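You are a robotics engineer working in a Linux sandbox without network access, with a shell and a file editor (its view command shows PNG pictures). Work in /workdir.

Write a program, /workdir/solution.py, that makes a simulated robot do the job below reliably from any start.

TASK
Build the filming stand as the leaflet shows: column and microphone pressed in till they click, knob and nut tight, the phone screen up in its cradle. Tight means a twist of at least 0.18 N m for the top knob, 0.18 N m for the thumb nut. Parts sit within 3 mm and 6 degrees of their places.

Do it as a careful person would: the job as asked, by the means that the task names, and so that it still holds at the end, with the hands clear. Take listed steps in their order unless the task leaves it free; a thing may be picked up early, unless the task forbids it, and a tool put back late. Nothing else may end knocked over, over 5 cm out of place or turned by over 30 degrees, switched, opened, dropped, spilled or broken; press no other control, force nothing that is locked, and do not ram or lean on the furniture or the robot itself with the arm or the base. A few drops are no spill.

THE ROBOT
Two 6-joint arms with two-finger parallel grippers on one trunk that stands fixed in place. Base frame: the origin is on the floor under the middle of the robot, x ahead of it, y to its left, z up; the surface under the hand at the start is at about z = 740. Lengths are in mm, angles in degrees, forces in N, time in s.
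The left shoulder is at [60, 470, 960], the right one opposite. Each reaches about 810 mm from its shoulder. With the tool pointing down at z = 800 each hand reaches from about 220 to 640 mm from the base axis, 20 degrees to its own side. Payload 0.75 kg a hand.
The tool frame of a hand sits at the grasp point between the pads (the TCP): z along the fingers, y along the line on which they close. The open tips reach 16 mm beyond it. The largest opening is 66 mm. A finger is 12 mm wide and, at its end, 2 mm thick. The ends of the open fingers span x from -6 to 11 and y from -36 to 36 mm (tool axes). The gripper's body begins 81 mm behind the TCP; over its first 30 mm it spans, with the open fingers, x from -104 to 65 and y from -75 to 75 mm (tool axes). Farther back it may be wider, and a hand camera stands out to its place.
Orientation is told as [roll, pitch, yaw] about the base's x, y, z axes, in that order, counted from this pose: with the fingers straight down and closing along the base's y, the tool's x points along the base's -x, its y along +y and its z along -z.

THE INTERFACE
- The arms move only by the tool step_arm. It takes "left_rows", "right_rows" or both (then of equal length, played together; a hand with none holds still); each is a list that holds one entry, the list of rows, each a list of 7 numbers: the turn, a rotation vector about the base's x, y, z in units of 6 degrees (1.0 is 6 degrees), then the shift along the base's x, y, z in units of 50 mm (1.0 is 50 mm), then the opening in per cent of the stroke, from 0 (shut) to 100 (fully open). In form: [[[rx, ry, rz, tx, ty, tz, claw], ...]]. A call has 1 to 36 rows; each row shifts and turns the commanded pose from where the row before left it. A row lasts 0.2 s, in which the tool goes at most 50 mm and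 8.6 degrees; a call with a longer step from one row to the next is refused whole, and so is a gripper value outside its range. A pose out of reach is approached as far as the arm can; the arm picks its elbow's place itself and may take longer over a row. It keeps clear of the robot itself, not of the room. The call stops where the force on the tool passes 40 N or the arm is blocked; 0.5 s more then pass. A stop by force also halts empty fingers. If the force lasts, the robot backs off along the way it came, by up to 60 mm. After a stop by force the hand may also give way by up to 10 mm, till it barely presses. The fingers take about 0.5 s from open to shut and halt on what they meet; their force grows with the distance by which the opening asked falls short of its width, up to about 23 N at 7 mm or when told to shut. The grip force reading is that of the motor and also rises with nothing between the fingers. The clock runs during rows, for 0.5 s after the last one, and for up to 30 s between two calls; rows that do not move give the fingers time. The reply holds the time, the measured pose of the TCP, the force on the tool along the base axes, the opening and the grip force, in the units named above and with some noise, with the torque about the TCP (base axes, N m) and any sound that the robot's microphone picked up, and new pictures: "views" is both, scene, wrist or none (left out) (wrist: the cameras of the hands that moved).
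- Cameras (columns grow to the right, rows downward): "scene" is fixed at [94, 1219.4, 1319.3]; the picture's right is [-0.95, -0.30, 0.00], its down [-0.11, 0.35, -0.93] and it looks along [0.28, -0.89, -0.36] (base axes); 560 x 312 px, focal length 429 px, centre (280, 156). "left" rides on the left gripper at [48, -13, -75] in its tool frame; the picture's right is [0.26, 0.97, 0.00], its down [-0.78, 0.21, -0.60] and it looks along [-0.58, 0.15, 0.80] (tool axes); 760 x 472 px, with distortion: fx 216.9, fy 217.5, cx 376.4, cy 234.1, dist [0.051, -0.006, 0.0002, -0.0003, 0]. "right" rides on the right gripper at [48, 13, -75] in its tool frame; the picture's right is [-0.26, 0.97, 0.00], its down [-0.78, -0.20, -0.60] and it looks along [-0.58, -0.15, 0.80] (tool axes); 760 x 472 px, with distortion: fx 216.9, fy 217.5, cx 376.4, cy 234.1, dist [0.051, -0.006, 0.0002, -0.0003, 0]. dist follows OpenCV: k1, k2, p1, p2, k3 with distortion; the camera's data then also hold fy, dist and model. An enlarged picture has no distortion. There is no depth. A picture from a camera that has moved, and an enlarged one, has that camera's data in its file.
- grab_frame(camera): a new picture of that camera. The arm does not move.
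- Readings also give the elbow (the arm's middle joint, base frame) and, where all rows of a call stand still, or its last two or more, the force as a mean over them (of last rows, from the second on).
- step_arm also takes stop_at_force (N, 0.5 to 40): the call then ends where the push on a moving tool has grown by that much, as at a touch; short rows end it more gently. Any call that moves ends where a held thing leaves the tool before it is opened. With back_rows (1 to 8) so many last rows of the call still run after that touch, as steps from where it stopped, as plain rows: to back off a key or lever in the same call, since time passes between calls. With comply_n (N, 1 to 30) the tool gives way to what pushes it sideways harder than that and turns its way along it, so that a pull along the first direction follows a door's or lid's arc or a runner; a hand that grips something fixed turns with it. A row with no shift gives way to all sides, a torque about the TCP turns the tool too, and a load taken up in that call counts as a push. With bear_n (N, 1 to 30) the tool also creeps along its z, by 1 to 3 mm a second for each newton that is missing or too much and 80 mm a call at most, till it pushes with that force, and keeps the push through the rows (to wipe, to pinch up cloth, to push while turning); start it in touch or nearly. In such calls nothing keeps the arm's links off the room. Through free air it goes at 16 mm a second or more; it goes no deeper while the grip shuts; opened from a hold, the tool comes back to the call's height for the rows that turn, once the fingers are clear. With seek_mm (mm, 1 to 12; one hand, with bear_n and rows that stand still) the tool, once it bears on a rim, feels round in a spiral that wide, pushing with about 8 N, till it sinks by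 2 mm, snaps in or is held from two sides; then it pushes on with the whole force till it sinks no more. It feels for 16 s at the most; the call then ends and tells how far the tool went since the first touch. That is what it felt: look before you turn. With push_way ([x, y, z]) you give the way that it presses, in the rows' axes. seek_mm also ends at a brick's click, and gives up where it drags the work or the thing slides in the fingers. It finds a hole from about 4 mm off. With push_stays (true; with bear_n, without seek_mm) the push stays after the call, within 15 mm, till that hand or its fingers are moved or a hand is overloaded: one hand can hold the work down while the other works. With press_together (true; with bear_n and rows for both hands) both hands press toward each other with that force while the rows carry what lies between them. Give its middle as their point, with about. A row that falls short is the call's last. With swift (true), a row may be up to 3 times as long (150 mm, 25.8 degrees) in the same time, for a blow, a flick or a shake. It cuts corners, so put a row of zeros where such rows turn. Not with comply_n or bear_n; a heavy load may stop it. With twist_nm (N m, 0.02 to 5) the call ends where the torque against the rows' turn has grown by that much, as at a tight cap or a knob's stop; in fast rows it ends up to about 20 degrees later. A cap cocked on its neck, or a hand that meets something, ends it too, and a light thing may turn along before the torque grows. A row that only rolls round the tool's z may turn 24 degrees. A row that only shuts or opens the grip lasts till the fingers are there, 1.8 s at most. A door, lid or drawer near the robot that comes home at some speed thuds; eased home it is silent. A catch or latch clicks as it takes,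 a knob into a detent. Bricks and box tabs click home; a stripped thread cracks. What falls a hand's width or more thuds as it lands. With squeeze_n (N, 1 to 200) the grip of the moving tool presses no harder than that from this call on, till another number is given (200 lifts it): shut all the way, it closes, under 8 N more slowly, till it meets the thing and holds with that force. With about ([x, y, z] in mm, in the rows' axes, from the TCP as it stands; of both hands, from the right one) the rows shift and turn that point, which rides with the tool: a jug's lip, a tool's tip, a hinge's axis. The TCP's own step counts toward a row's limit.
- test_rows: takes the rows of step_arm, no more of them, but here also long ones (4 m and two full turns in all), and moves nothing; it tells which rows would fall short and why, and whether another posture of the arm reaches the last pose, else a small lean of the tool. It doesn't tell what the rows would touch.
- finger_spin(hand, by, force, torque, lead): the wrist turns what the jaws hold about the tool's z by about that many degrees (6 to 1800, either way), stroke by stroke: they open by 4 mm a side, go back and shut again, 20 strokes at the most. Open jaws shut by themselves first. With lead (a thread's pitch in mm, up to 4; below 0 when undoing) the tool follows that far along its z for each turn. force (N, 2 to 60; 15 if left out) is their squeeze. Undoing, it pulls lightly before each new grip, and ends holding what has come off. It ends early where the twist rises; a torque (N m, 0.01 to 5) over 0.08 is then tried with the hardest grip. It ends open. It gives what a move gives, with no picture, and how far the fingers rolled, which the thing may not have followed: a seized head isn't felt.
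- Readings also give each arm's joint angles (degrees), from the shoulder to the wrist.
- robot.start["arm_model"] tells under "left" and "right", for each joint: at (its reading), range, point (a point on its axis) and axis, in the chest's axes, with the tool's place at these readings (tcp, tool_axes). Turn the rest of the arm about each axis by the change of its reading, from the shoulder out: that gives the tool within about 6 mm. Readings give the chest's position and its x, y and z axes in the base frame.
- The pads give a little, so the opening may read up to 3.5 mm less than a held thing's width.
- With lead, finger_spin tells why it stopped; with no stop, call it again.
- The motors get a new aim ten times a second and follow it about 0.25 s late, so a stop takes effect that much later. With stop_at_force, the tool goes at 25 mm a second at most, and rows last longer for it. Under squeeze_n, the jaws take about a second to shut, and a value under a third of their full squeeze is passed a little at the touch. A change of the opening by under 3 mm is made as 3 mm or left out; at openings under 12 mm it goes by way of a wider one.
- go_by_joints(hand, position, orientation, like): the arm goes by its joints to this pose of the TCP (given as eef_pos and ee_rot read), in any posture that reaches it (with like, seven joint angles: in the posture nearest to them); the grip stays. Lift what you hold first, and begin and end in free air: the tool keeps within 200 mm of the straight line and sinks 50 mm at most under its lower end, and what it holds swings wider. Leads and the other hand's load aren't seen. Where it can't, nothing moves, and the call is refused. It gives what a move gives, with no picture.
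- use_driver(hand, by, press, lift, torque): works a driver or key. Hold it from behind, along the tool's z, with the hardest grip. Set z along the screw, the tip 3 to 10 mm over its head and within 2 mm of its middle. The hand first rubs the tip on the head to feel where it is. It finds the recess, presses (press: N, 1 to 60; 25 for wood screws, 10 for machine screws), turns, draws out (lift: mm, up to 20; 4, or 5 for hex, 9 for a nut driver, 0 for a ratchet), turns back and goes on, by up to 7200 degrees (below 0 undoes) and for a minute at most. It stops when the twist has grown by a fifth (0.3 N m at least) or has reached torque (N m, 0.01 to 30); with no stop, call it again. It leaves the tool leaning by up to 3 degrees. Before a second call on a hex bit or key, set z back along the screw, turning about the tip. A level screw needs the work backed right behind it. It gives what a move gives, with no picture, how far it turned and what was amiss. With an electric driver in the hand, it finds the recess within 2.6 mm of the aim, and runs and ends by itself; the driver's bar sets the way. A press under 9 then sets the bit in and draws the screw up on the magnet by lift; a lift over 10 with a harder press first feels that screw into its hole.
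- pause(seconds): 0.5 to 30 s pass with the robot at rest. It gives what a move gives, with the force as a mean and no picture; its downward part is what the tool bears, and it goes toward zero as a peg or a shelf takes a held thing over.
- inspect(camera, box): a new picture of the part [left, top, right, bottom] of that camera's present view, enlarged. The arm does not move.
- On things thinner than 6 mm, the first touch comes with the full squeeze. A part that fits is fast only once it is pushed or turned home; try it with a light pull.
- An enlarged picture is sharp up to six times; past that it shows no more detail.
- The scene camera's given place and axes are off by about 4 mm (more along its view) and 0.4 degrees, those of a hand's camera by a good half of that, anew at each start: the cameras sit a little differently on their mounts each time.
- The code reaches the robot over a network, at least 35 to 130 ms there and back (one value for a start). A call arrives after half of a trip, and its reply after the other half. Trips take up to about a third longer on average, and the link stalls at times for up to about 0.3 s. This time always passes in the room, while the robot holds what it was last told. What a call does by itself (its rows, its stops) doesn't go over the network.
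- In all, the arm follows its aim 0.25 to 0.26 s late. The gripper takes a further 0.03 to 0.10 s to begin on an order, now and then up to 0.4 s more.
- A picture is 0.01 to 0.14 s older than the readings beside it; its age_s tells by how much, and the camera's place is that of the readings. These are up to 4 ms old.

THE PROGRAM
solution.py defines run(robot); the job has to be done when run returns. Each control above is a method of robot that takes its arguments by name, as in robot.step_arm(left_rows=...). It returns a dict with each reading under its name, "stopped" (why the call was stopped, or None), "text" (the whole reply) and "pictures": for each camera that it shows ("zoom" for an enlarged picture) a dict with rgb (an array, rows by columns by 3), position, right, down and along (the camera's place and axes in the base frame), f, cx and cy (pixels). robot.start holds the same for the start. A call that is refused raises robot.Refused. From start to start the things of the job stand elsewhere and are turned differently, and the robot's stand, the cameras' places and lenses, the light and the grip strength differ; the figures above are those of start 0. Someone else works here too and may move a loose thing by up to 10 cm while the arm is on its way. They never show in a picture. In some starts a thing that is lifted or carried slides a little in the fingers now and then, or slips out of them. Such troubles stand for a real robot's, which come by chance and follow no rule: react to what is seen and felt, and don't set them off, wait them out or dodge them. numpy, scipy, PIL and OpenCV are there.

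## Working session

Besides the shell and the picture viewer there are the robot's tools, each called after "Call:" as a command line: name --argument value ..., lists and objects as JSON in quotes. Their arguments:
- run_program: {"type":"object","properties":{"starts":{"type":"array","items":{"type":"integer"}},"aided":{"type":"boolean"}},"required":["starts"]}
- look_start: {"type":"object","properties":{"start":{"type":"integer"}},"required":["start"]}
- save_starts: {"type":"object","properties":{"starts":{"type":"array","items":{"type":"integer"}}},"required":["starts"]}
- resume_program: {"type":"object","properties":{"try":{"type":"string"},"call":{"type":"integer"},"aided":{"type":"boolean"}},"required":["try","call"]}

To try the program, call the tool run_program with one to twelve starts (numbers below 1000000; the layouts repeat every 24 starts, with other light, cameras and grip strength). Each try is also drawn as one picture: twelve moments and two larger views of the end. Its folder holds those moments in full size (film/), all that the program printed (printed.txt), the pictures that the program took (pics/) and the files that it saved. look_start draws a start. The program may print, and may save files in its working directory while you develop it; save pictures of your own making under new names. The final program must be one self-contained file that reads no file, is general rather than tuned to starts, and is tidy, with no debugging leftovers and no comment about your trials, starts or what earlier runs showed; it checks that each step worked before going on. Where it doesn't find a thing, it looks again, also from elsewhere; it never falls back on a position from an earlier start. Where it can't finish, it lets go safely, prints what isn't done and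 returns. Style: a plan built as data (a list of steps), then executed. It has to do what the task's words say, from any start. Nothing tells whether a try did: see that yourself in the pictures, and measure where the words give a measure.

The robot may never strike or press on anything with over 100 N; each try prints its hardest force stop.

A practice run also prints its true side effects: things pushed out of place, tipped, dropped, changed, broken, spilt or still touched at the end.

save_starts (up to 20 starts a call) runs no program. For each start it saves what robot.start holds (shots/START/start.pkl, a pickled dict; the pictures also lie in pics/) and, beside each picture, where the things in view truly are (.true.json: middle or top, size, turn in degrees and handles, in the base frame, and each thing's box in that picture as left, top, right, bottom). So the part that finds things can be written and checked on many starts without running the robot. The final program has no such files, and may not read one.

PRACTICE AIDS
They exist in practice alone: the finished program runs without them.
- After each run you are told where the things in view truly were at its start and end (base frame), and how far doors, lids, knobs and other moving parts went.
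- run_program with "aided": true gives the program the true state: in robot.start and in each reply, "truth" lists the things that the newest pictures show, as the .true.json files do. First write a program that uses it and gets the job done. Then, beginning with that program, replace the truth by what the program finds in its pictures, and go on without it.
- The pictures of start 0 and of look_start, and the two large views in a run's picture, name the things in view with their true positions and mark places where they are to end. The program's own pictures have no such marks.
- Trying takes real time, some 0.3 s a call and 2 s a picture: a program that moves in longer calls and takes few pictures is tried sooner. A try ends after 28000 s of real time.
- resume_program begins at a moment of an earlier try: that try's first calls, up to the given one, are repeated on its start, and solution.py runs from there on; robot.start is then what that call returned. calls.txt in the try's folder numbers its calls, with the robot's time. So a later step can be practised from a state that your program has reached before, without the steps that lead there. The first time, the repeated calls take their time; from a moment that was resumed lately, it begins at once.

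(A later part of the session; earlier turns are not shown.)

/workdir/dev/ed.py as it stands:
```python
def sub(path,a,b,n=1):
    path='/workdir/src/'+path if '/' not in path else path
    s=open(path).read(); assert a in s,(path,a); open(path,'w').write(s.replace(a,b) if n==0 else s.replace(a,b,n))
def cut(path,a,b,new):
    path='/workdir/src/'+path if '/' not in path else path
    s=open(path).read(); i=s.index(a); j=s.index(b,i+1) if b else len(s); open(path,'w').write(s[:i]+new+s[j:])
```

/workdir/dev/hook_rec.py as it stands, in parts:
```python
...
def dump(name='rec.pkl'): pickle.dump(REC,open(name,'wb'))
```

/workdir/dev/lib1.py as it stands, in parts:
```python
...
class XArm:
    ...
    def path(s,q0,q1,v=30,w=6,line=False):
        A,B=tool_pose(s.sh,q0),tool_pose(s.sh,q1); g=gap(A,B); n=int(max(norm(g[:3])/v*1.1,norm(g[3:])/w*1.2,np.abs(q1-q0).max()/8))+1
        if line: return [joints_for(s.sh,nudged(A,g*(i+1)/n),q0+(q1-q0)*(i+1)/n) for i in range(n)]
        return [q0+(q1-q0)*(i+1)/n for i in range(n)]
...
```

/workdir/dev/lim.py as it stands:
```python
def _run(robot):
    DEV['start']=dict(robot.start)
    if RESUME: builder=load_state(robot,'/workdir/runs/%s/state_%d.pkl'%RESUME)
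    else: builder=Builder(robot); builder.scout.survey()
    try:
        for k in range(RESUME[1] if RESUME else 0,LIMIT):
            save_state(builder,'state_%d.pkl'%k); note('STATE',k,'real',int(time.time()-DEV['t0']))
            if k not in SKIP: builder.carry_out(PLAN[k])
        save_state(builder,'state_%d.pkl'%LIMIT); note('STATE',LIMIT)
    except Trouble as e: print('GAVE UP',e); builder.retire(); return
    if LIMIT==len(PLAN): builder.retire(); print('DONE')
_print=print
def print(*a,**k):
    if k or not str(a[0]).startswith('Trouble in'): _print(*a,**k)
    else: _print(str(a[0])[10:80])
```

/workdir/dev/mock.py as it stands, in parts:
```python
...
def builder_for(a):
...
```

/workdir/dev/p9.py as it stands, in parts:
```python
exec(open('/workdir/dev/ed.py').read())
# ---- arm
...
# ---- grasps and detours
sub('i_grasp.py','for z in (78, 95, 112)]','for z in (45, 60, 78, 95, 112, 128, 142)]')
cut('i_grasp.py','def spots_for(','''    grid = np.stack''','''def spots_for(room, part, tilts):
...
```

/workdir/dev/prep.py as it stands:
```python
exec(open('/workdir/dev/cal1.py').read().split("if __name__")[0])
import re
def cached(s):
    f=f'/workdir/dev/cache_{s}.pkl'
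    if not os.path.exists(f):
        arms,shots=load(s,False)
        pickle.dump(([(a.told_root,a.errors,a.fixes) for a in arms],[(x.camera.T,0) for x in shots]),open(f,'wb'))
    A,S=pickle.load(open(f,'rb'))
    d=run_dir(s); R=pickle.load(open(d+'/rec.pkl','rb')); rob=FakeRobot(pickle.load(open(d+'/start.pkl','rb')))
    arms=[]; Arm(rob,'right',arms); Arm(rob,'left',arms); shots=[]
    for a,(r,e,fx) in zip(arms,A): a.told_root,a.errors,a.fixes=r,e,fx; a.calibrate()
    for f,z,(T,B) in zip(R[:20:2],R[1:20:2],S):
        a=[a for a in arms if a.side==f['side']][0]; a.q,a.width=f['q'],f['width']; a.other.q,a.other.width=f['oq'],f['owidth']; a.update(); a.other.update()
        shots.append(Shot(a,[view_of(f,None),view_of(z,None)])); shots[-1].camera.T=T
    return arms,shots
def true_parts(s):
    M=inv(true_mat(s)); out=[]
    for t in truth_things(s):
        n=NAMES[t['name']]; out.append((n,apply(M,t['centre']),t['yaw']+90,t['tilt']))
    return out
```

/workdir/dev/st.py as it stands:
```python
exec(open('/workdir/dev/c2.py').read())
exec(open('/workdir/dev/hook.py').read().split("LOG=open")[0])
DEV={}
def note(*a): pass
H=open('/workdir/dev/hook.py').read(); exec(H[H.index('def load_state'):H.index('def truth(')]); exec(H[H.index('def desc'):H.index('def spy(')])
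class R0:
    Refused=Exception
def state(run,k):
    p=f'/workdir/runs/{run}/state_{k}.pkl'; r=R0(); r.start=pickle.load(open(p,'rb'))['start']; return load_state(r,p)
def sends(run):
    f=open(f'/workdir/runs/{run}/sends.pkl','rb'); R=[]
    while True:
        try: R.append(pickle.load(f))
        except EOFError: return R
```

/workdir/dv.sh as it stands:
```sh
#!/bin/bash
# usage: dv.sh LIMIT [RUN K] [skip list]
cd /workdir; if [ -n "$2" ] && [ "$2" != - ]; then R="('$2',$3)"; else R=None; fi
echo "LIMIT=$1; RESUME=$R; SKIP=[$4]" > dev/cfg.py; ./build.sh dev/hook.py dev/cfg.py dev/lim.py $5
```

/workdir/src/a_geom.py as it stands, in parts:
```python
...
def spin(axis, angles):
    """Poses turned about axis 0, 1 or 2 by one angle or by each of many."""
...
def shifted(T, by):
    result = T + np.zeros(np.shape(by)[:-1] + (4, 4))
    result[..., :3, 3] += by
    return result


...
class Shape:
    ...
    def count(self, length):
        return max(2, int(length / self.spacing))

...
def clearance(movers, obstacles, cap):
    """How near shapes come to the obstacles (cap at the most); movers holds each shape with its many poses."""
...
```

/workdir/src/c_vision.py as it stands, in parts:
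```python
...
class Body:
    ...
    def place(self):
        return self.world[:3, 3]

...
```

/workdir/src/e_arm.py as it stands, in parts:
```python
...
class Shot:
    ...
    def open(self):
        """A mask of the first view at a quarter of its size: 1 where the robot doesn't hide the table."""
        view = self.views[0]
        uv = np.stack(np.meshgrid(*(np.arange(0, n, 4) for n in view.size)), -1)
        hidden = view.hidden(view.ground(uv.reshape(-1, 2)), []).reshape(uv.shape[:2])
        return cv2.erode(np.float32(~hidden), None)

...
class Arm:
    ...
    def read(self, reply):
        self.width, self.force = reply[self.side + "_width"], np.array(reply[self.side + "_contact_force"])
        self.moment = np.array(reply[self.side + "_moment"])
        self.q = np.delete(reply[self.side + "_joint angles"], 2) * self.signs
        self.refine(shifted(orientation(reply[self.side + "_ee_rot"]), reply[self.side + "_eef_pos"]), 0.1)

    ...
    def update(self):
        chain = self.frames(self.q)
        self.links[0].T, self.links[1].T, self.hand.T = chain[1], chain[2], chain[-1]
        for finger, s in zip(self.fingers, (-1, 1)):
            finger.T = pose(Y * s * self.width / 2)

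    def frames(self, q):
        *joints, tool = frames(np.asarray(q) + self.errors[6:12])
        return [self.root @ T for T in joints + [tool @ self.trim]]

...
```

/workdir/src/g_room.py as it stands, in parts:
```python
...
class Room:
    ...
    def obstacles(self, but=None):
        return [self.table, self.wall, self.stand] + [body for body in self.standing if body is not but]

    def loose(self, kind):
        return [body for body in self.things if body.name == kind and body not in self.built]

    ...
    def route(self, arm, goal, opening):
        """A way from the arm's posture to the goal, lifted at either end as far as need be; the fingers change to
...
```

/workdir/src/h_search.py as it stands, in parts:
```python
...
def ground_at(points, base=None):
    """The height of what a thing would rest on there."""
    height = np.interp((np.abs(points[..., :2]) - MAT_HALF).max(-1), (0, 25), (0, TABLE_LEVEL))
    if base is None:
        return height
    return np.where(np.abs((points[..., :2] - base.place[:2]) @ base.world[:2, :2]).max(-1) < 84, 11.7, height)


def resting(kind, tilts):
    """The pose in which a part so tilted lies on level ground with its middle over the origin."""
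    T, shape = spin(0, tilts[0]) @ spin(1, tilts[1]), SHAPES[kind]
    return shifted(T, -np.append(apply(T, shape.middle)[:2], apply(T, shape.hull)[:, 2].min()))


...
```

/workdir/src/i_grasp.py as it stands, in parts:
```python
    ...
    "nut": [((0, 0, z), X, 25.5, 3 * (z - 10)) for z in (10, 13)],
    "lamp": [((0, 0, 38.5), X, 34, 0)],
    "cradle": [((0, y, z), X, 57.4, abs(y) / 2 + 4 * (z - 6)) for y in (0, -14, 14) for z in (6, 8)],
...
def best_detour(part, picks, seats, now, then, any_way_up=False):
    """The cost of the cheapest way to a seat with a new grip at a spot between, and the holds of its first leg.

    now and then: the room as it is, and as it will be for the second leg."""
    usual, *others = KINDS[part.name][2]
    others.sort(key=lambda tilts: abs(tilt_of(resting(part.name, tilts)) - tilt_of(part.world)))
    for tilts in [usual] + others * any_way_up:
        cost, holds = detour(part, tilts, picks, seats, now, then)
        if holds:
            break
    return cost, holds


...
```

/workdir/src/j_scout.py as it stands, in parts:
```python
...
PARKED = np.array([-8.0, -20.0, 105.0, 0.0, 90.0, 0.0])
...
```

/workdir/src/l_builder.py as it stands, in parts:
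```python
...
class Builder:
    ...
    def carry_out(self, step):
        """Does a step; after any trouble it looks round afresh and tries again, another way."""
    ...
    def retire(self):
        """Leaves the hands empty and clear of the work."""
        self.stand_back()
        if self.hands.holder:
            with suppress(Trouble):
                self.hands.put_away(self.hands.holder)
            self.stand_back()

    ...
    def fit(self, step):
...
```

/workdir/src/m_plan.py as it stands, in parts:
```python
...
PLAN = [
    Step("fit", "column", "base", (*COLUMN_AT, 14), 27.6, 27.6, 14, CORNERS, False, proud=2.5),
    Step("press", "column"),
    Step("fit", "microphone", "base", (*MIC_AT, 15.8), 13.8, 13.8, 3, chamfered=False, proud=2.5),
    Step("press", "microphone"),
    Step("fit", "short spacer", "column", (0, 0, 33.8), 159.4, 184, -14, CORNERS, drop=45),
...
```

```bash
cd /workdir && python3 - <<'E'
exec(open('/workdir/dev/ed.py').read())
sub('i_grasp.py','for tilts in [usual] + others * any_way_up:','for tilts in [usual, *others] if any_way_up else [usual]:')
E
cat > dev/x20.py <<'E'
import sys,os; sys.path.insert(0,'dev')
from st import *
np.set_printoptions(precision=1,suppress=True,linewidth=200)
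run='031_start9'; b=state(run,13); S=sends(run); room=b.room
R,L=room.arms
q=[x for x in S if x['side']=='right' and x['call']<701][-1]['q']
L.q=PARKED.copy(); L.update(); R.q=q; R.width=66; R.update()
t=time.time(); path,op,rm=room.route(R,PARKED,66); print(time.time()-t,len(path),rm.round()); print(R.frames(path)[-1][::3,:3,3].round())
E
python3 dev/x20.py; (OMP_NUM_THREADS=1 timeout 560 python3 dev/mock.py 031_start5 > /tmp/m1.txt 2>&1 & OMP_NUM_THREADS=1 timeout 560 python3 dev/mock.py 031_start13  > /tmp/m2.txt 2>&1; wait); cut -c1-150 /tmp/m1.txt /tmp/m2.txt
```

```text
2.0320796966552734 64 [26. 27. 20. 20. 23. 15. 15. 14. 12. 12. 12. 12. 17. 22. 28. 30. 30. 30. 30. 30. 30. 30. 30. 30. 30. 30. 30. 30. 30. 30. 30. 30. 30. 30. 30. 30. 30. 30. 30. 30. 30. 30. 30. 30. 30. 30. 30. 30. 30.
 30. 30. 30. 30. 30. 30. 30. 30. 30. 30. 30. 30. 30. 30. 30.]
[[ -85.   31.  116.]
 [ -58.    7.  117.]
 [ -59.    9.  162.]
 [ -67.    0.  170.]
 [ -88.  -12.  200.]
 [-108.  -29.  226.]
 [-128.  -48.  248.]
 [-115.  -69.  261.]
 [ -63. -117.  275.]
 [ -24. -171.  286.]
 [   3. -227.  294.]
 [  19. -284.  298.]
 [  23. -337.  301.]
 [  19. -384.  301.]
 [   8. -423.  301.]
 [  -7. -455.  302.]
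 [ -24. -479.  304.]
 [ -41. -495.  308.]
 [ -57. -505.  315.]
 [ -71. -510.  326.]
 [ -83. -512.  340.]
 [ -86. -512.  346.]]
== 031_start5
    column [  98. -311.   18.] r36u az66 c24 | r38u az100 c3 [ 0.  0. 60.] via [ -54. -107.   27.] 2s
    yoke [ 35. 348.   0.] l5^ az89 c3 | l5^ az120 c0 [ -0. -20.   9.] via [  5. 546.  -6.] 4s
    TURN l45u az-85 c23 75 r45^ az10 c4 [-22. -20.  22.] 6.9
    lamp [  19. -320.    0.] r25u az86 c0 | r25u az80 c1 [-0.  0. 38.] via [ -30. -120.    0.] 2s
    weight [  10. -230.    0.] r25^ az2 c5 | r25^ az-0 c5 [ 0. -0.  9.] via [-73. -55.  12.] 9s
    weight [  10. -155.    0.] r26^ az60 c5 | r25^ az-0 c5 [0. 0. 9.] via [-73. -55.  12.] 11s
    nut [-141. -389.    0.] r33u az83 c1 | r35u az-0 c1 [-0.  0. 10.] via [-73. -55.  12.] 4s
    TURN l55u az-75 c73 75 r45^ az10 c4 [-22. -20.  22.] 10.2
    sim 1747 s, 978 calls, cpu 62 s
== 031_start13
    yoke [ 74. 253.  -0.] l25^ az-89 c34 | l25^ az75 c10 [0. 0. 9.] via [ 88. 553.  -6.] 1s
    boom [-11. 270.  -0.] l15u az86 c6 | l15u az45 c3 [0. 0. 9.] via [-16. 254.  -0.] 2s
    TURN l55u az-70 c24 50 r45^ az10 c0 [-22. -20.  22.] 6.9
    lamp [ 137. -222.    0.] r46^ az45 c2 | r45^ az70 c11 [ 0.  0. 38.] via [-120.  120.    0.] 1s
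    weight [  14. -168.    0.] r26^ az61 c5 | r25^ az-0 c5 [0. 0. 9.] via [-73. -55.  12.] 7s
    weight [  10. -230.    0.] r26^ az55 c5 | r25^ az-0 c5 [0. 0. 9.] via [-73. -55.  12.] 6s
    nut [-126. -298.   -0.] r33^ az154 c4 | r30^ az-0 c1 [-0.  0. 10.] via [-73. -55.  12.] 2s
    TURN l65u az-52 c116 32 r45^ az10 c0 [-22. -20.  22.] 10.2
    sim 2182 s, 1221 calls, cpu 45 s
```

```bash
cd /workdir && cat > dev/x21.py <<'E'
# lying parts at random places: can the plan get them in?
import sys; sys.argv,args=sys.argv[:1],sys.argv[1:]
src=open('/workdir/dev/mock.py').read().split("if __name__")[0]; exec(src)
import io,contextlib
rng=np.random.default_rng(int(args[0]))
cases=[(11,'lamp',(0,77)),(12,'lamp',(0,101)),(11,'lamp',(0,180)),(4,'short spacer',(0,90)),(6,'long spacer',(0,90)),(9,'knob',(0,90)),(9,'knob',(0,170)),(15,'nut',(0,180)),(7,'boom',(90,0)),(2,'microphone',(0,83)),(0,'column',(0,91.7))]
for k,kind,tilts in cases:
  for rep in range(int(args[1])):
    run='031_start%d'%rng.choice([0,2,3,4,7,8,9]); b,_=builder_for('%s:%d'%(run,k)); M.update(b=b,t=0,calls=0); b.foreseen=True
    part=b.room.loose(kind)[0]; home=part.place.copy()
    for other in b.room.loose(kind)[1:]: b.room.things.remove(other)
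    b.has_fallen_in=lambda s: False
    for _ in range(200):
        p=home*(1,1,0)+rng.uniform(-90,90,3)*(1,1,0); p[2]=ground_at(p)
        part.T=shifted(spin(2,rng.uniform(0,360))@resting(kind,tilts),p)
        if p[0]>-160 and clearance([(part.shape,shifted(part.T,8*Z)[None])],b.room.obstacles(part),10)[0]>5: break
    t=time.time(); out=io.StringIO(); ok='ok'
    with contextlib.redirect_stdout(out):
        try: b.fit(PLAN[k])
        except Trouble as e: ok='FAIL '+str(e)
    print(run[4:],kind,tilts,p.round(),ok,'legs',out.getvalue().count('via')+1,'%.0fs'%(time.time()-t),flush=True)
E
(OMP_NUM_THREADS=1 timeout 570 python3 dev/x21.py 1 2 > /tmp/m1.txt 2>&1 & OMP_NUM_THREADS=1 timeout 570 python3 dev/x21.py 2 2 > /tmp/m2.txt 2>&1; wait); cat /tmp/m1.txt /tmp/m2.txt | sort -k2,4 | cut -c1-150
```

```text
start0 boom (90, 0) [ 19. 343.   0.] FAIL no hand can bring the boom to its place legs 1 2s
start0 boom (90, 0) [-24. 336.   0.] FAIL no hand can bring the boom to its place legs 1 2s
start4 boom (90, 0) [ 43. 328.   0.] FAIL no hand can bring the boom to its place legs 1 2s
start7 boom (90, 0) [ 26. 322.   0.] FAIL no hand can bring the boom to its place legs 1 2s
start2 column (0, 91.7) [  89. -217.    0.] ok legs 1 2s
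start2 column (0, 91.7) [ 134. -312.    0.] ok legs 1 1s
start8 column (0, 91.7) [  -2. -444.   -6.] ok legs 1 1s
start9 column (0, 91.7) [ 104. -214.    0.] ok legs 1 1s
start0 knob (0, 170) [ -51. -360.    0.] ok legs 2 7s
start4 knob (0, 170) [ -23. -365.    0.] ok legs 2 7s
start7 knob (0, 170) [ 116. -245.    0.] ok legs 2 6s
start8 knob (0, 170) [  34. -300.    0.] ok legs 2 6s
start2 knob (0, 90) [  87. -311.    0.] ok legs 1 1s
start4 knob (0, 90) [  21. -322.    0.] ok legs 1 1s
start4 knob (0, 90) [ -69. -407.   -2.] ok legs 1 1s
start8 knob (0, 90) [ 105. -377.    0.] ok legs 1 1s
start0 lamp (0, 101) [  81. -372.    0.] ok legs 2 3s
start0 lamp (0, 101) [ 162. -357.   -3.] ok legs 2 4s
start7 lamp (0, 101) [  46. -437.   -6.] ok legs 1 1s
start7 lamp (0, 101) [  52. -357.    0.] ok legs 1 1s
start2 lamp (0, 180) [  42. -320.    0.] FAIL no hand can bring the lamp to its place legs 1 4s
start7 lamp (0, 180) [ 157. -368.   -2.] FAIL no hand can bring the lamp to its place legs 1 3s
start9 lamp (0, 180) [ 101. -276.    0.] FAIL no hand can bring the lamp to its place legs 1 4s
start9 lamp (0, 180) [ 127. -318.    0.] FAIL no hand can bring the lamp to its place legs 1 4s
start2 lamp (0, 77) [ 110. -247.    0.] ok legs 1 1s
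start4 lamp (0, 77) [  56. -329.    0.] ok legs 1 1s
start4 lamp (0, 77) [ 150. -452.   -6.] ok legs 1 1s
start8 lamp (0, 77) [ 121. -352.    0.] ok legs 1 0s
start2 long spacer (0, 90) [-114.  144.    0.] ok legs 1 1s
start3 long spacer (0, 90) [123.   5.   0.] FAIL no hand can bring the long spacer to its place legs 1 4s
start8 long spacer (0, 90) [179. 513.  -6.] ok legs 2 3s
start9 long spacer (0, 90) [150. -51.   0.] ok legs 1 1s
start2 microphone (0, 83) [  29. -168.    0.] ok legs 1 1s
start3 microphone (0, 83) [  89. -306.    0.] ok legs 1 0s
start3 microphone (0, 83) [ 145. -285.    0.] ok legs 1 0s
start4 microphone (0, 83) [-101. -435.   -6.] ok legs 1 1s
start2 nut (0, 180) [ -40. -301.    0.] ok legs 2 8s
start2 nut (0, 180) [ -70. -439.   -6.] ok legs 2 7s
start9 nut (0, 180) [   0. -411.   -3.] ok legs 2 14s
start9 nut (0, 180) [  14. -249.    0.] ok legs 2 14s
start0 short spacer (0, 90) [-66. 181.   0.] ok legs 1 1s
start2 short spacer (0, 90) [143.  54.   0.] FAIL no hand can bring the short spacer to its place legs 1 3s
start3 short spacer (0, 90) [-80. 215.   0.] ok legs 1 1s
start4 short spacer (0, 90) [-114.  232.    0.] ok legs 1 1s
```

```bash
cd /workdir && head -c 900 $(ls shots/0/pics/*scene*.true.json | head -1); python3 - <<'E'
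exec(open('/workdir/dev/ed.py').read())
sub('i_grasp.py','"lamp": [((0, 0, 38.5), X, 34, 0)],','"lamp": [((0, 0, 38.5), X, 34, 0), ((0, 0, 12), X, 29.5, 60)],')
sub('/workdir/dev/lim.py','''            if k not in SKIP: builder.carry_out(PLAN[k])
''','''            if k not in SKIP: builder.carry_out(PLAN[k])
            if k in(1,8,10,15,16): log_truth(robot,k)
''')
sub('/workdir/dev/lim.py',"builder.retire(); print('DONE')","builder.retire(); print('DONE'); log_truth(robot,19)")
sub('/workdir/dev/lim.py',"def _run(robot):",'''def log_truth(robot,k):
    if DEV['start'].get('truth'): pickle.dump([robot.grab_frame(camera=c).get('truth') for c in ('scene','right','left')[:1+2*(k==19)]],open('truth_%d.pkl'%k,'wb'))
def _run(robot):''')
E
sed -i "s/^cases=.*/cases=[(11,'lamp',(0,180)),(11,'lamp',(0,0)),(12,'lamp',(0,101))]/" dev/x21.py; OMP_NUM_THREADS=1 python3 dev/x21.py 3 3; ./dv.sh 19; df -h /workdir | tail -1; du -sh runs
```

```text
{"time_s": 0.0, "things": [{"name": "short spacer", "centre": [423.0, 122.0, 773.0], "size": [30.0, 30.0, 55.0], "yaw": -163.0, "tilt": 0, "foot_top_z": [746.0, 801.0], "box": [283, 172, 293, 193]}, {"name": "long spacer", "centre": [383.0, 22.0, 783.0], "size": [30.0, 30.0, 75.0], "yaw": -8.0, "tilt": 0, "foot_top_z": [746.0, 821.0], "box": [303, 154, 316, 181]}, {"name": "lamp yoke", "centre": [625.0, 328.0, 754.0], "size": [234.0, 92.0, 16.0], "yaw": 90.0, "tilt": 0, "foot_top_z": [746.0, 762.0], "box": [154, 187, 227, 239]}, {"name": "spot lamp", "centre": [634.0, -249.0, 769.0], "size": [40.0, 40.0, 46.0], "yaw": -109.0, "tilt": 0, "foot_top_z": [746.0, 792.0], "box": [258, 130, 269, 141]}, {"name": "spot lamp", "centre": [630.0, -358.0, 769.0], "size": [40.0, 40.0, 46.0], "yaw": -91.0, "tilt": 0, "foot_top_z": [746.0, 792.0], "box":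 [268, 122, 278, 135]}, {"name": "camera boom", "cstart8 lamp (0, 180) [  68. -300.    0.] ok legs 2 5s
start0 lamp (0, 180) [ 136. -211.    0.] ok legs 2 4s
start3 lamp (0, 180) [ 154. -428.   -6.] ok legs 2 4s
start7 lamp (0, 0) [  86. -330.    0.] ok legs 1 0s
start2 lamp (0, 0) [ 131. -343.    0.] ok legs 1 1s
start4 lamp (0, 0) [  -4. -359.    0.] ok legs 1 0s
start7 lamp (0, 101) [  29. -338.    0.] ok legs 1 1s
start7 lamp (0, 101) [ 125. -353.    0.] ok legs 1 1s
start9 lamp (0, 101) [ 178. -327.   -6.] ok legs 1 1s
2726 solution.py
/dev/vda        252G  6.4G   75G   8% /
4.9G	runs
```

Call:
run_program --starts '[10,11,12,14,15,16,17,18,19,20,21,22]' --aided true

```text
start 10: the program ran to its end; ended at 2041 s after 1145 calls; force stops 0; side effects: none; picture: runs/032_start10/film.png
truly, at the start (base frame, mm): short spacer middle [594.0, 90.0, 773.0], turned 100.0 degrees; long spacer middle [570.0, 42.0, 783.0], turned 7.0 degrees; lamp yoke middle [605.0, 297.0, 754.0], turned -3.0 degrees; spot lamp middle [469.0, -232.0, 769.0], turned -4.0 degrees; spot lamp middle [397.0, -299.0, 769.0], turned 60.0 degrees; camera boom middle [453.0, 255.0, 774.0], turned 0.0 degrees; thick washer middle [511.0, -305.0, 750.0], turned -167.0 degrees; counterweight middle [419.0, -369.0, 752.0], turned 68.0 degrees; counterweight middle [318.0, -308.0, 752.0], turned -24.0 degrees; phone cradle middle [360.0, 209.0, 753.0], turned 66.0 degrees; phone middle [375.0, -195.0, 762.0], turned -90.0 degrees; square column middle [523.0, -169.0, 759.0], turned -104.0 degrees; top knob middle [569.0, -305.0, 758.0], turned 41.0 degrees; thumb nut middle [613.0, -241.0, 754.0], turned -3.0 degrees; microphone middle [538.0, -377.0, 756.0], turned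 110.0 degrees; stand base middle [450.0, 5.0, 767.0], turned -90.0 degrees
truly, at the end (base frame, mm): short spacer middle [505.0, 2.0, 822.0], turned 178.0 degrees; long spacer middle [505.0, 2.0, 903.0], turned -3.0 degrees; lamp yoke middle [476.0, 4.0, 857.0], turned -93.0 degrees; spot lamp middle [446.0, -90.0, 864.0], turned 176.0 degrees; spot lamp middle [457.0, 101.0, 864.0], turned -139.0 degrees; camera boom middle [485.0, 4.0, 968.0], turned -94.0 degrees; thick washer middle [506.0, 2.0, 960.0], turned 102.0 degrees; counterweight middle [561.0, -1.0, 962.0], turned 26.0 degrees; counterweight middle [560.0, -2.0, 974.0], turned -108.0 degrees; phone cradle middle [415.0, 8.0, 964.0], turned 87.0 degrees; phone middle [415.0, 8.0, 969.0], turned -93.0 degrees; square column middle [505.0, 2.0, 869.0], turned -92.0 degrees; top knob middle [505.0, 2.0, 977.0], turned -93.0 degrees; thumb nut middle [560.0, -1.0, 988.0], turned -23.0 degrees; microphone middle [505.0, -60.0, 799.0], turned -115.0 degrees
DONE

start 11: the program ran to its end; ended at 976 s after 484 calls; force stops 0; side effects: none; picture: runs/032_start11/film.png
truly, at the start (base frame, mm): short spacer middle [576.0, -79.0, 773.0], turned 37.0 degrees; long spacer middle [606.0, -13.0, 783.0], turned 2.0 degrees; lamp yoke middle [548.0, 167.0, 754.0], turned -90.0 degrees; spot lamp middle [607.0, -359.0, 769.0], turned -146.0 degrees; spot lamp middle [570.0, -479.0, 769.0], turned 162.0 degrees; camera boom middle [453.0, 155.0, 774.0], turned 0.0 degrees; thick washer middle [417.0, -327.0, 750.0], turned 94.0 degrees; counterweight middle [472.0, -389.0, 752.0], turned 90.0 degrees; counterweight middle [475.0, -263.0, 752.0], turned 54.0 degrees; phone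 cradle middle [334.0, 203.0, 753.0], turned 118.0 degrees; phone middle [375.0, -295.0, 762.0], turned -90.0 degrees; square column middle [404.0, -458.0, 756.0], turned -95.0 degrees; top knob middle [451.0, -482.0, 758.0], turned -105.0 degrees; thumb nut middle [336.0, -424.0, 754.0], turned -77.0 degrees; microphone middle [333.0, -380.0, 756.0], turned 153.0 degrees; stand base middle [450.0, -95.0, 767.0], turned -90.0 degrees
truly, at the end (base frame, mm): short spacer middle [505.0, -95.0, 822.0], turned 90.0 degrees; long spacer middle [606.0, -13.0, 783.0], turned 2.0 degrees; lamp yoke middle [476.0, -95.0, 858.0], turned -90.0 degrees; spot lamp middle [607.0, -359.0, 769.0], turned -146.0 degrees; spot lamp middle [570.0, -479.0, 769.0], turned 162.0 degrees; camera boom middle [453.0, 155.0, 774.0], turned 0.0 degrees; thick washer middle [417.0, -327.0, 750.0], turned 94.0 degrees; counterweight middle [472.0, -389.0, 752.0], turned 90.0 degrees; counterweight middle [475.0, -263.0, 752.0], turned 54.0 degrees; phone cradle middle [334.0, 203.0, 753.0], turned 118.0 degrees; phone middle [375.0, -295.0, 762.0], turned -90.0 degrees; square column middle [505.0, -95.0, 869.0], turned -180.0 degrees; top knob middle [451.0, -482.0, 758.0], turned -105.0 degrees; thumb nut middle [336.0, -424.0, 754.0], turned -77.0 degrees; microphone middle [505.0, -157.0, 799.0], turned 145.0 degrees
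 'fit column': the short spacer is not where it was
 'fit long spacer': no hand can bring the long spacer to its place
 'fit long spacer': no hand can bring the long spacer to its place
 'fit long spacer': no hand can bring the long spacer to its place
 'fit long spacer': no hand can bring the long spacer to its place
 'fit long spacer': no hand can bring the long spacer to its place
 'fit long spacer': no hand can bring the long spacer to its place
GAVE UP 'fit long spacer' failed again and again

start 12: the program ran to its end; ended at 574 s after 258 calls; force stops 0; side effects: none; picture: runs/032_start12/film.png
truly, at the start (base frame, mm): short spacer middle [527.0, 15.0, 773.0], turned -155.0 degrees; long spacer middle [524.0, 194.0, 783.0], turned -49.0 degrees; lamp yoke middle [571.0, 345.0, 754.0], turned -177.0 degrees; spot lamp middle [464.0, -219.0, 769.0], turned -27.0 degrees; spot lamp middle [553.0, -379.0, 769.0], turned -165.0 degrees; camera boom middle [403.0, 255.0, 774.0], turned 0.0 degrees; thick washer middle [425.0, -295.0, 750.0], turned -90.0 degrees; counterweight middle [425.0, -150.0, 752.0], turned -90.0 degrees; counterweight middle [274.0, -323.0, 752.0], turned 109.0 degrees; phone cradle middle [333.0, 391.0, 753.0], turned -92.0 degrees; phone middle [325.0, -195.0, 762.0], turned -90.0 degrees; square column middle [518.0, -313.0, 759.0], turned -90.0 degrees; top knob middle [456.0, -370.0, 758.0], turned -172.0 degrees; thumb nut middle [364.0, -382.0, 754.0], turned 76.0 degrees; microphone middle [639.0, -268.0, 750.0], turned -77.0 degrees; stand base middle [400.0, 5.0, 767.0], turned -90.0 degrees
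truly, at the end (base frame, mm): short spacer middle [527.0, 15.0, 773.0], turned -155.0 degrees; long spacer middle [524.0, 194.0, 783.0], turned -49.0 degrees; lamp yoke middle [571.0, 345.0, 754.0], turned -177.0 degrees; spot lamp middle [464.0, -219.0, 769.0], turned -27.0 degrees; spot lamp middle [553.0, -379.0, 769.0], turned -165.0 degrees; camera boom middle [403.0, 255.0, 774.0], turned 0.0 degrees; thick washer middle [425.0, -295.0, 750.0], turned -90.0 degrees; counterweight middle [425.0, -150.0, 752.0], turned -90.0 degrees; counterweight middle [274.0, -323.0, 752.0], turned 109.0 degrees; phone cradle middle [333.0, 391.0, 753.0], turned -92.0 degrees; phone middle [325.0, -195.0, 762.0], turned -90.0 degrees; square column middle [455.0, 5.0, 869.0], turned -90.0 degrees; top knob middle [456.0, -370.0, 758.0], turned -172.0 degrees; thumb nut middle [364.0, -382.0, 754.0], turned 76.0 degrees; microphone middle [639.0, -268.0, 750.0], turned -77.0 degrees
 'fit microphone': no hand can bring the microphone to its place
 'fit microphone': no hand can bring the microphone to its place
 'fit microphone': no hand can bring the microphone to its place
 'fit microphone': no hand can bring the microphone to its place
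 'fit microphone': no hand can bring the microphone to its place
 'fit microphone': no hand can bring the microphone to its place
GAVE UP 'fit microphone' failed again and again

start 14: the program ran to its end; ended at 1883 s after 1037 calls; force stops 0; side effects: none; picture: runs/032_start14/film.png
truly, at the start (base frame, mm): short spacer middle [443.0, 30.0, 773.0], turned 8.0 degrees; long spacer middle [324.0, -95.0, 783.0], turned -7.0 degrees; lamp yoke middle [537.0, 125.0, 754.0], turned 90.0 degrees; spot lamp middle [597.0, -365.0, 769.0], turned 38.0 degrees; spot lamp middle [595.0, -519.0, 769.0], turned 126.0 degrees; camera boom middle [445.0, 159.0, 774.0], turned 6.0 degrees; thick washer middle [332.0, -360.0, 750.0], turned -16.0 degrees; counterweight middle [323.0, -538.0, 752.0], turned 167.0 degrees; counterweight middle [482.0, -388.0, 752.0], turned 8.0 degrees; phone cradle middle [341.0, 217.0, 753.0], turned -48.0 degrees; phone middle [375.0, -345.0, 762.0], turned -90.0 degrees; square column middle [506.0, -294.0, 759.0], turned -125.0 degrees; thumb nut middle [317.0, -429.0, 754.0], turned 38.0 degrees; microphone middle [426.0, -296.0, 756.0], turned -100.0 degrees; stand base middle [450.0, -145.0, 767.0], turned -90.0 degrees; blue parts board middle [465.0, -145.0, 759.0], turned -90.0 degrees
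truly, at the end (base frame, mm): short spacer middle [505.0, -143.0, 822.0], turned 88.0 degrees; long spacer middle [505.0, -143.0, 903.0], turned -92.0 degrees; lamp yoke middle [476.0, -142.0, 857.0], turned -92.0 degrees; spot lamp middle [454.0, -45.0, 864.0], turned 40.0 degrees; spot lamp middle [448.0, -237.0, 864.0], turned 131.0 degrees; camera boom middle [485.0, -142.0, 968.0], turned -93.0 degrees; thick washer middle [506.0, -143.0, 961.0], turned -20.0 degrees; counterweight middle [560.0, -145.0, 962.0], turned -66.0 degrees; counterweight middle [559.0, -146.0, 974.0], turned 6.0 degrees; phone cradle middle [415.0, -138.0, 964.0], turned 88.0 degrees; phone middle [416.0, -137.0, 969.0], turned -92.0 degrees; top knob middle [505.0, -143.0, 977.0], turned -84.0 degrees; thumb nut middle [560.0, -146.0, 988.0], turned 144.0 degrees; microphone middle [505.0, -205.0, 799.0], turned -98.0 degrees
DONE

start 15: the program ran to its end; ended at 2179 s after 1133 calls; force stops 0; side effects: none; picture: runs/032_start15/film.png
truly, at the start (base frame, mm): short spacer middle [442.0, 254.0, 773.0], turned 125.0 degrees; long spacer middle [371.0, 187.0, 783.0], turned -78.0 degrees; lamp yoke middle [589.0, 273.0, 754.0], turned -87.0 degrees; spot lamp middle [655.0, -283.0, 769.0], turned -4.0 degrees; spot lamp middle [592.0, -284.0, 769.0], turned 153.0 degrees; camera boom middle [503.0, 305.0, 774.0], turned 0.0 degrees; thick washer middle [367.0, -258.0, 750.0], turned -76.0 degrees; counterweight middle [633.0, -197.0, 752.0], turned -95.0 degrees; counterweight middle [526.0, -221.0, 752.0], turned -176.0 degrees; phone cradle middle [394.0, 360.0, 753.0], turned -120.0 degrees; phone middle [425.0, -145.0, 762.0], turned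 -90.0 degrees; square column middle [470.0, -326.0, 756.0], turned -112.0 degrees; top knob middle [390.0, -326.0, 758.0], turned 144.0 degrees; thumb nut middle [368.0, -123.0, 754.0], turned 75.0 degrees; microphone middle [465.0, -261.0, 756.0], turned 180.0 degrees; stand base middle [500.0, 55.0, 767.0], turned -90.0 degrees
truly, at the end (base frame, mm): short spacer middle [558.0, 55.0, 822.0], turned 179.0 degrees; long spacer middle [558.0, 55.0, 903.0], turned -93.0 degrees; lamp yoke middle [529.0, 56.0, 857.0], turned -92.0 degrees; spot lamp middle [501.0, -38.0, 864.0], turned 102.0 degrees; spot lamp middle [508.0, 152.0, 864.0], turned 77.0 degrees; camera boom middle [538.0, 56.0, 968.0], turned -93.0 degrees; thick washer middle [557.0, 55.0, 961.0], turned 2.0 degrees; counterweight middle [613.0, 52.0, 974.0], turned -157.0 degrees; counterweight middle [613.0, 52.0, 962.0], turned -167.0 degrees; phone cradle middle [468.0, 59.0, 964.0], turned -93.0 degrees; phone middle [469.0, 59.0, 969.0], turned -93.0 degrees; top knob middle [558.0, 55.0, 977.0], turned 143.0 degrees; thumb nut middle [613.0, 52.0, 988.0], turned 44.0 degrees; microphone middle [558.0, -7.0, 799.0], turned -166.0 degrees
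 'fit cradle': the left arm was stopped (stopped in row 5 (left hand):
DONE

start 16: the program ran to its end; ended at 2154 s after 1227 calls; force stops 0; side effects: none; picture: runs/032_start16/film.png
truly, at the start (base frame, mm): short spacer middle [365.0, 155.0, 773.0], turned -90.0 degrees; long spacer middle [321.0, 81.0, 783.0], turned -117.0 degrees; lamp yoke middle [576.0, 221.0, 754.0], turned 99.0 degrees; spot lamp middle [535.0, -313.0, 769.0], turned -111.0 degrees; spot lamp middle [565.0, -375.0, 769.0], turned -90.0 degrees; camera boom middle [453.0, 205.0, 774.0], turned 0.0 degrees; thick washer middle [429.0, -390.0, 750.0], turned -104.0 degrees; counterweight middle [475.0, -200.0, 752.0], turned -90.0 degrees; counterweight middle [611.0, -192.0, 752.0], turned 164.0 degrees; phone cradle middle [365.0, 270.0, 753.0], turned -90.0 degrees; phone middle [375.0, -245.0, 762.0], turned -90.0 degrees; square column middle [533.0, -257.0, 759.0], turned 162.0 degrees; top knob middle [497.0, -432.0, 758.0], turned -54.0 degrees; thumb nut middle [550.0, -421.0, 754.0], turned 175.0 degrees; microphone middle [342.0, -393.0, 756.0], turned -127.0 degrees; stand base middle [450.0, -45.0, 767.0], turned -90.0 degrees
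truly, at the end (base frame, mm): short spacer middle [505.0, -38.0, 822.0], turned 89.0 degrees; long spacer middle [505.0, -38.0, 903.0], turned -91.0 degrees; lamp yoke middle [476.0, -38.0, 857.0], turned -91.0 degrees; spot lamp middle [453.0, 59.0, 864.0], turned 59.0 degrees; spot lamp middle [449.0, -133.0, 864.0], turned -90.0 degrees; camera boom middle [485.0, -37.0, 968.0], turned -92.0 degrees; thick washer middle [505.0, -38.0, 961.0], turned -47.0 degrees; counterweight middle [559.0, -40.0, 962.0], turned -171.0 degrees; counterweight middle [560.0, -39.0, 974.0], turned 175.0 degrees; phone cradle middle [415.0, -35.0, 964.0], turned 88.0 degrees; phone middle [414.0, -35.0, 969.0], turned -92.0 degrees; top knob middle [505.0, -38.0, 977.0], turned 144.0 degrees; thumb nut middle [560.0, -40.0, 988.0], turned -80.0 degrees; microphone middle [505.0, -100.0, 799.0], turned -81.0 degrees
 'fit lamp': the lamp is not where it was
 'fit weight': the fingers don't get round the weight
DONE

start 17: the program ran to its end; ended at 2149 s after 1191 calls; force stops 0; side effects: none; picture: runs/032_start17/film.png
truly, at the start (base frame, mm): short spacer middle [662.0, 191.0, 755.0], turned 152.0 degrees; long spacer middle [433.0, 404.0, 783.0], turned 23.0 degrees; lamp yoke middle [587.0, 401.0, 754.0], turned 91.0 degrees; spot lamp middle [394.0, -240.0, 769.0], turned 177.0 degrees; spot lamp middle [565.0, -258.0, 769.0], turned 114.0 degrees; camera boom middle [462.0, 270.0, 774.0], turned 1.0 degrees; thick washer middle [593.0, -327.0, 750.0], turned 75.0 degrees; counterweight middle [538.0, -176.0, 752.0], turned -167.0 degrees; counterweight middle [475.0, -175.0, 752.0], turned -90.0 degrees; phone cradle middle [318.0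, 441.0, 753.0], turned -85.0 degrees; phone middle [375.0, -145.0, 762.0], turned -90.0 degrees; square column middle [565.0, -110.0, 859.0], turned -90.0 degrees; top knob middle [450.0, -326.0, 758.0], turned -124.0 degrees; thumb nut middle [517.0, -328.0, 754.0], turned 84.0 degrees; microphone middle [612.0, -182.0, 753.0], turned 4.0 degrees; stand base middle [450.0, 55.0, 767.0], turned -90.0 degrees
truly, at the end (base frame, mm): short spacer middle [505.0, 51.0, 822.0], turned -2.0 degrees; long spacer middle [505.0, 51.0, 903.0], turned -94.0 degrees; lamp yoke middle [476.0, 53.0, 857.0], turned -93.0 degrees; spot lamp middle [458.0, 150.0, 864.0], turned 10.0 degrees; spot lamp middle [446.0, -41.0, 864.0], turned 113.0 degrees; camera boom middle [485.0, 53.0, 968.0], turned -94.0 degrees; thick washer middle [505.0, 51.0, 960.0], turned 22.0 degrees; counterweight middle [561.0, 47.0, 974.0], turned -132.0 degrees; counterweight middle [560.0, 47.0, 962.0], turned -127.0 degrees; phone cradle middle [415.0, 58.0, 964.0], turned -93.0 degrees; phone middle [415.0, 57.0, 969.0], turned -93.0 degrees; square column middle [505.0, 51.0, 869.0], turned -92.0 degrees; top knob middle [505.0, 51.0, 977.0], turned 68.0 degrees; thumb nut middle [560.0, 47.0, 988.0], turned 5.0 degrees; microphone middle [505.0, -11.0, 799.0], turned 171.0 degrees
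 'fit boom': the left arm was stopped (stopped in row 6 (left hand): t
DONE

start 18: the program ran to its end; ended at 809 s after 395 calls; force stops 0; side effects: none; picture: runs/032_start18/film.png
truly, at the start (base frame, mm): short spacer middle [491.0, 121.0, 773.0], turned 171.0 degrees; long spacer middle [485.0, 28.0, 783.0], turned -42.0 degrees; lamp yoke middle [648.0, 167.0, 754.0], turned -90.0 degrees; spot lamp middle [579.0, -457.0, 769.0], turned -76.0 degrees; spot lamp middle [705.0, -366.0, 769.0], turned 2.0 degrees; camera boom middle [553.0, 155.0, 774.0], turned 0.0 degrees; thick washer middle [564.0, -367.0, 750.0], turned -118.0 degrees; counterweight middle [643.0, -365.0, 752.0], turned 5.0 degrees; counterweight middle [673.0, -449.0, 752.0], turned -71.0 degrees; phone cradle middle [444.0, 213.0, 753.0], turned 1.0 degrees; phone middle [474.0, -296.0, 762.0], turned -91.0 degrees; square column middle [515.0, -305.0, 775.0], turned 179.0 degrees; top knob middle [444.0, -486.0, 758.0], turned -134.0 degrees; thumb nut middle [548.0, -252.0, 754.0], turned 101.0 degrees; microphone middle [524.0, -453.0, 756.0], turned -75.0 degrees; stand base middle [550.0, -95.0, 767.0], turned -90.0 degrees
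truly, at the end (base frame, mm): short spacer middle [606.0, -94.0, 822.0], turned 91.0 degrees; long spacer middle [485.0, 28.0, 783.0], turned -42.0 degrees; lamp yoke middle [648.0, 167.0, 754.0], turned -90.0 degrees; spot lamp middle [579.0, -457.0, 769.0], turned -75.0 degrees; spot lamp middle [705.0, -366.0, 769.0], turned 3.0 degrees; camera boom middle [553.0, 155.0, 774.0], turned 0.0 degrees; thick washer middle [564.0, -367.0, 750.0], turned -118.0 degrees; counterweight middle [643.0, -365.0, 752.0], turned 5.0 degrees; counterweight middle [673.0, -449.0, 752.0], turned -71.0 degrees; phone cradle middle [444.0, 213.0, 753.0], turned 1.0 degrees; phone middle [474.0, -296.0, 762.0], turned -91.0 degrees; square column middle [606.0, -95.0, 869.0], turned 1.0 degrees; top knob middle [444.0, -486.0, 758.0], turned -134.0 degrees; thumb nut middle [548.0, -252.0, 754.0], turned 102.0 degrees; microphone middle [606.0, -157.0, 799.0], turned -118.0 degrees
 'fit yoke': no hand can bring the yoke to its place
 'fit yoke': no hand can bring the yoke to its place
 'fit yoke': no hand can bring the yoke to its place
 'fit yoke': no hand can bring the yoke to its place
 'fit yoke': no hand can bring the yoke to its place
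 'fit yoke': no hand can bring the yoke to its place
GAVE UP 'fit yoke' failed again and again

start 19: the program ran to its end; ended at 2482 s after 1334 calls; force stops 0; side effects: none; picture: runs/032_start19/film.png
truly, at the start (base frame, mm): short spacer middle [625.0, 86.0, 773.0], turned 97.0 degrees; long spacer middle [409.0, 177.0, 783.0], turned 13.0 degrees; lamp yoke middle [598.0, 267.0, 754.0], turned -90.0 degrees; spot lamp middle [615.0, -245.0, 769.0], turned -90.0 degrees; spot lamp middle [613.0, -337.0, 769.0], turned 20.0 degrees; camera boom middle [503.0, 255.0, 774.0], turned 0.0 degrees; thick washer middle [558.0, -274.0, 750.0], turned -27.0 degrees; counterweight middle [517.0, -148.0, 752.0], turned -33.0 degrees; counterweight middle [503.0, -216.0, 752.0], turned -87.0 degrees; phone cradle middle [402.0, 352.0, 753.0], turned 72.0 degrees; phone middle [425.0, -195.0, 762.0], turned -90.0 degrees; square column middle [387.0, -293.0, 756.0], turned 172.0 degrees; top knob middle [476.0, -359.0, 758.0], turned -104.0 degrees; thumb nut middle [463.0, -283.0, 754.0], turned -19.0 degrees; microphone middle [388.0, -352.0, 756.0], turned -113.0 degrees; stand base middle [500.0, 5.0, 767.0], turned -90.0 degrees
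truly, at the end (base frame, mm): short spacer middle [555.0, 4.0, 822.0], turned 178.0 degrees; long spacer middle [555.0, 4.0, 903.0], turned -2.0 degrees; lamp yoke middle [526.0, 5.0, 857.0], turned -93.0 degrees; spot lamp middle [506.0, 102.0, 864.0], turned 20.0 degrees; spot lamp middle [497.0, -89.0, 864.0], turned 23.0 degrees; camera boom middle [535.0, 5.0, 968.0], turned -94.0 degrees; thick washer middle [554.0, 4.0, 961.0], turned 19.0 degrees; counterweight middle [610.0, 0.0, 962.0], turned -115.0 degrees; counterweight middle [610.0, 1.0, 974.0], turned -157.0 degrees; phone cradle middle [465.0, 9.0, 964.0], turned -93.0 degrees; phone middle [465.0, 10.0, 969.0], turned -93.0 degrees; square column middle [555.0, 4.0, 869.0], turned 179.0 degrees; top knob middle [555.0, 4.0, 977.0], turned 123.0 degrees; thumb nut middle [610.0, 0.0, 988.0], turned -120.0 degrees; microphone middle [555.0, -58.0, 799.0], turned -99.0 degrees
 'fit yoke': the yoke is not where it was
 'fit weight': the right arm can't reach that far
 'fit phone': the fingers don't get round the phone
DONE

start 20: the program ran to its end; ended at 2133 s after 1150 calls; force stops 0; side effects: none; picture: runs/032_start20/film.png
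truly, at the start (base frame, mm): short spacer middle [330.0, -46.0, 773.0], turned 158.0 degrees; long spacer middle [332.0, 146.0, 783.0], turned -157.0 degrees; lamp yoke middle [621.0, 363.0, 754.0], turned 164.0 degrees; spot lamp middle [451.0, -178.0, 769.0], turned 52.0 degrees; spot lamp middle [532.0, -256.0, 769.0], turned -114.0 degrees; camera boom middle [453.0, 305.0, 774.0], turned 0.0 degrees; thick washer middle [606.0, -262.0, 750.0], turned -45.0 degrees; counterweight middle [449.0, -93.0, 752.0], turned 178.0 degrees; counterweight middle [602.0, -328.0, 752.0], turned -14.0 degrees; phone cradle middle [352.0, 321.0, 753.0], turned 63.0 degrees; phone middle [375.0, -145.0, 762.0], turned -90.0 degrees; square column middle [548.0, -187.0, 758.0], turned 21.0 degrees; top knob middle [411.0, -318.0, 758.0], turned 1.0 degrees; thumb nut middle [337.0, -240.0, 754.0], turned 33.0 degrees; microphone middle [417.0, -261.0, 756.0], turned -32.0 degrees; stand base middle [450.0, 55.0, 767.0], turned -90.0 degrees
truly, at the end (base frame, mm): short spacer middle [506.0, 54.0, 822.0], turned -93.0 degrees; long spacer middle [506.0, 54.0, 903.0], turned 177.0 degrees; lamp yoke middle [477.0, 56.0, 857.0], turned -94.0 degrees; spot lamp middle [447.0, -38.0, 864.0], turned 43.0 degrees; spot lamp middle [459.0, 153.0, 864.0], turned 87.0 degrees; camera boom middle [486.0, 56.0, 968.0], turned -94.0 degrees; thick washer middle [507.0, 55.0, 960.0], turned -70.0 degrees; counterweight middle [562.0, 50.0, 974.0], turned 95.0 degrees; counterweight middle [561.0, 50.0, 962.0], turned -38.0 degrees; phone cradle middle [417.0, 61.0, 964.0], turned -95.0 degrees; phone middle [418.0, 61.0, 969.0], turned -94.0 degrees; square column middle [506.0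, 54.0, 869.0], turned -92.0 degrees; top knob middle [506.0, 54.0, 977.0], turned 177.0 degrees; thumb nut middle [561.0, 51.0, 988.0], turned 63.0 degrees; microphone middle [506.0, -8.0, 799.0], turned -105.0 degrees
 'fit yoke': the left arm was stopped (stopped in row 6 (left hand): t
DONE

start 21: the program ran to its end; ended at 1954 s after 1112 calls; force stops 0; side effects: none; picture: runs/032_start21/film.png
truly, at the start (base frame, mm): short spacer middle [295.0, 91.0, 773.0], turned -141.0 degrees; long spacer middle [523.0, -60.0, 783.0], turned 75.0 degrees; lamp yoke middle [508.0, 208.0, 754.0], turned -85.0 degrees; spot lamp middle [367.0, -482.0, 769.0], turned -75.0 degrees; spot lamp middle [394.0, -348.0, 769.0], turned 90.0 degrees; camera boom middle [403.0, 155.0, 774.0], turned 0.0 degrees; thick washer middle [273.0, -399.0, 750.0], turned -70.0 degrees; counterweight middle [496.0, -484.0, 752.0], turned -9.0 degrees; counterweight middle [408.0, -287.0, 752.0], turned 51.0 degrees; phone cradle middle [307.0, 229.0, 753.0], turned -108.0 degrees; phone middle [325.0, -295.0, 762.0], turned -90.0 degrees; square column middle [515.0, -363.0, 759.0], turned -132.0 degrees; top knob middle [425.0, -457.0, 758.0], turned -90.0 degrees; thumb nut middle [284.0, -489.0, 754.0], turned -19.0 degrees; microphone middle [413.0, -403.0, 756.0], turned 152.0 degrees; stand base middle [400.0, -95.0, 767.0], turned -90.0 degrees
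truly, at the end (base frame, mm): short spacer middle [454.0, -96.0, 822.0], turned 178.0 degrees; long spacer middle [454.0, -95.0, 903.0], turned 88.0 degrees; lamp yoke middle [425.0, -94.0, 857.0], turned -92.0 degrees; spot lamp middle [403.0, 2.0, 864.0], turned 171.0 degrees; spot lamp middle [397.0, -189.0, 864.0], turned -72.0 degrees; camera boom middle [434.0, -94.0, 968.0], turned -93.0 degrees; thick washer middle [454.0, -95.0, 961.0], turned 145.0 degrees; counterweight middle [508.0, -98.0, 962.0], turned -130.0 degrees; counterweight middle [508.0, -98.0, 974.0], turned -123.0 degrees; phone cradle middle [364.0, -91.0, 964.0], turned 87.0 degrees; phone middle [364.0, -90.0, 969.0], turned -93.0 degrees; square column middle [454.0, -95.0, 869.0], turned -90.0 degrees; top knob middle [454.0, -95.0, 977.0], turned 41.0 degrees; thumb nut middle [509.0, -98.0, 988.0], turned 93.0 degrees; microphone middle [454.0, -157.0, 799.0], turned -58.0 degrees
 'fit boom': the boom is not between the fingers
DONE

start 22: the program ran to its end; ended at 495 s after 207 calls; force stops 0; side effects: none; picture: runs/032_start22/film.png
truly, at the start (base frame, mm): short spacer middle [347.0, 48.0, 771.0], turned -109.0 degrees; long spacer middle [379.0, 157.0, 783.0], turned 158.0 degrees; lamp yoke middle [598.0, 267.0, 754.0], turned -90.0 degrees; spot lamp middle [615.0, -226.0, 769.0], turned 124.0 degrees; spot lamp middle [626.0, -375.0, 769.0], turned -152.0 degrees; camera boom middle [503.0, 255.0, 774.0], turned 0.0 degrees; thick washer middle [495.0, -371.0, 750.0], turned -83.0 degrees; counterweight middle [499.0, -174.0, 752.0], turned 2.0 degrees; counterweight middle [495.0, -242.0, 752.0], turned 106.0 degrees; phone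 cradle middle [415.0, 320.0, 753.0], turned -90.0 degrees; phone middle [425.0, -195.0, 762.0], turned -90.0 degrees; square column middle [657.0, -142.0, 759.0], turned -97.0 degrees; top knob middle [553.0, -380.0, 758.0], turned 123.0 degrees; thumb nut middle [401.0, -308.0, 754.0], turned 167.0 degrees; microphone middle [566.0, -296.0, 756.0], turned -161.0 degrees; stand base middle [500.0, 5.0, 767.0], turned -90.0 degrees
truly, at the end (base frame, mm): short spacer middle [347.0, 48.0, 771.0], turned -109.0 degrees; long spacer middle [379.0, 157.0, 783.0], turned 158.0 degrees; lamp yoke middle [598.0, 267.0, 754.0], turned -90.0 degrees; spot lamp middle [615.0, -226.0, 769.0], turned 124.0 degrees; spot lamp middle [626.0, -375.0, 769.0], turned -152.0 degrees; camera boom middle [503.0, 255.0, 774.0], turned 0.0 degrees; thick washer middle [495.0, -371.0, 750.0], turned -83.0 degrees; counterweight middle [499.0, -174.0, 752.0], turned 2.0 degrees; counterweight middle [495.0, -242.0, 752.0], turned 106.0 degrees; phone cradle middle [415.0, 320.0, 753.0], turned -90.0 degrees; phone middle [425.0, -195.0, 762.0], turned -90.0 degrees; square column middle [657.0, -142.0, 759.0], turned -97.0 degrees; top knob middle [553.0, -380.0, 758.0], turned 123.0 degrees; thumb nut middle [401.0, -308.0, 754.0], turned 167.0 degrees; microphone middle [566.0, -296.0, 756.0], turned -161.0 degrees
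 'fit column': no hand can bring the column to its place
 'fit column': no hand can bring the column to its place
 'fit column': no hand can bring the column to its place
 'fit column': no hand can bring the column to its place
 'fit column': no hand can bring the column to its place
 'fit column': no hand can bring the column to its place
GAVE UP 'fit column' failed again and again
```

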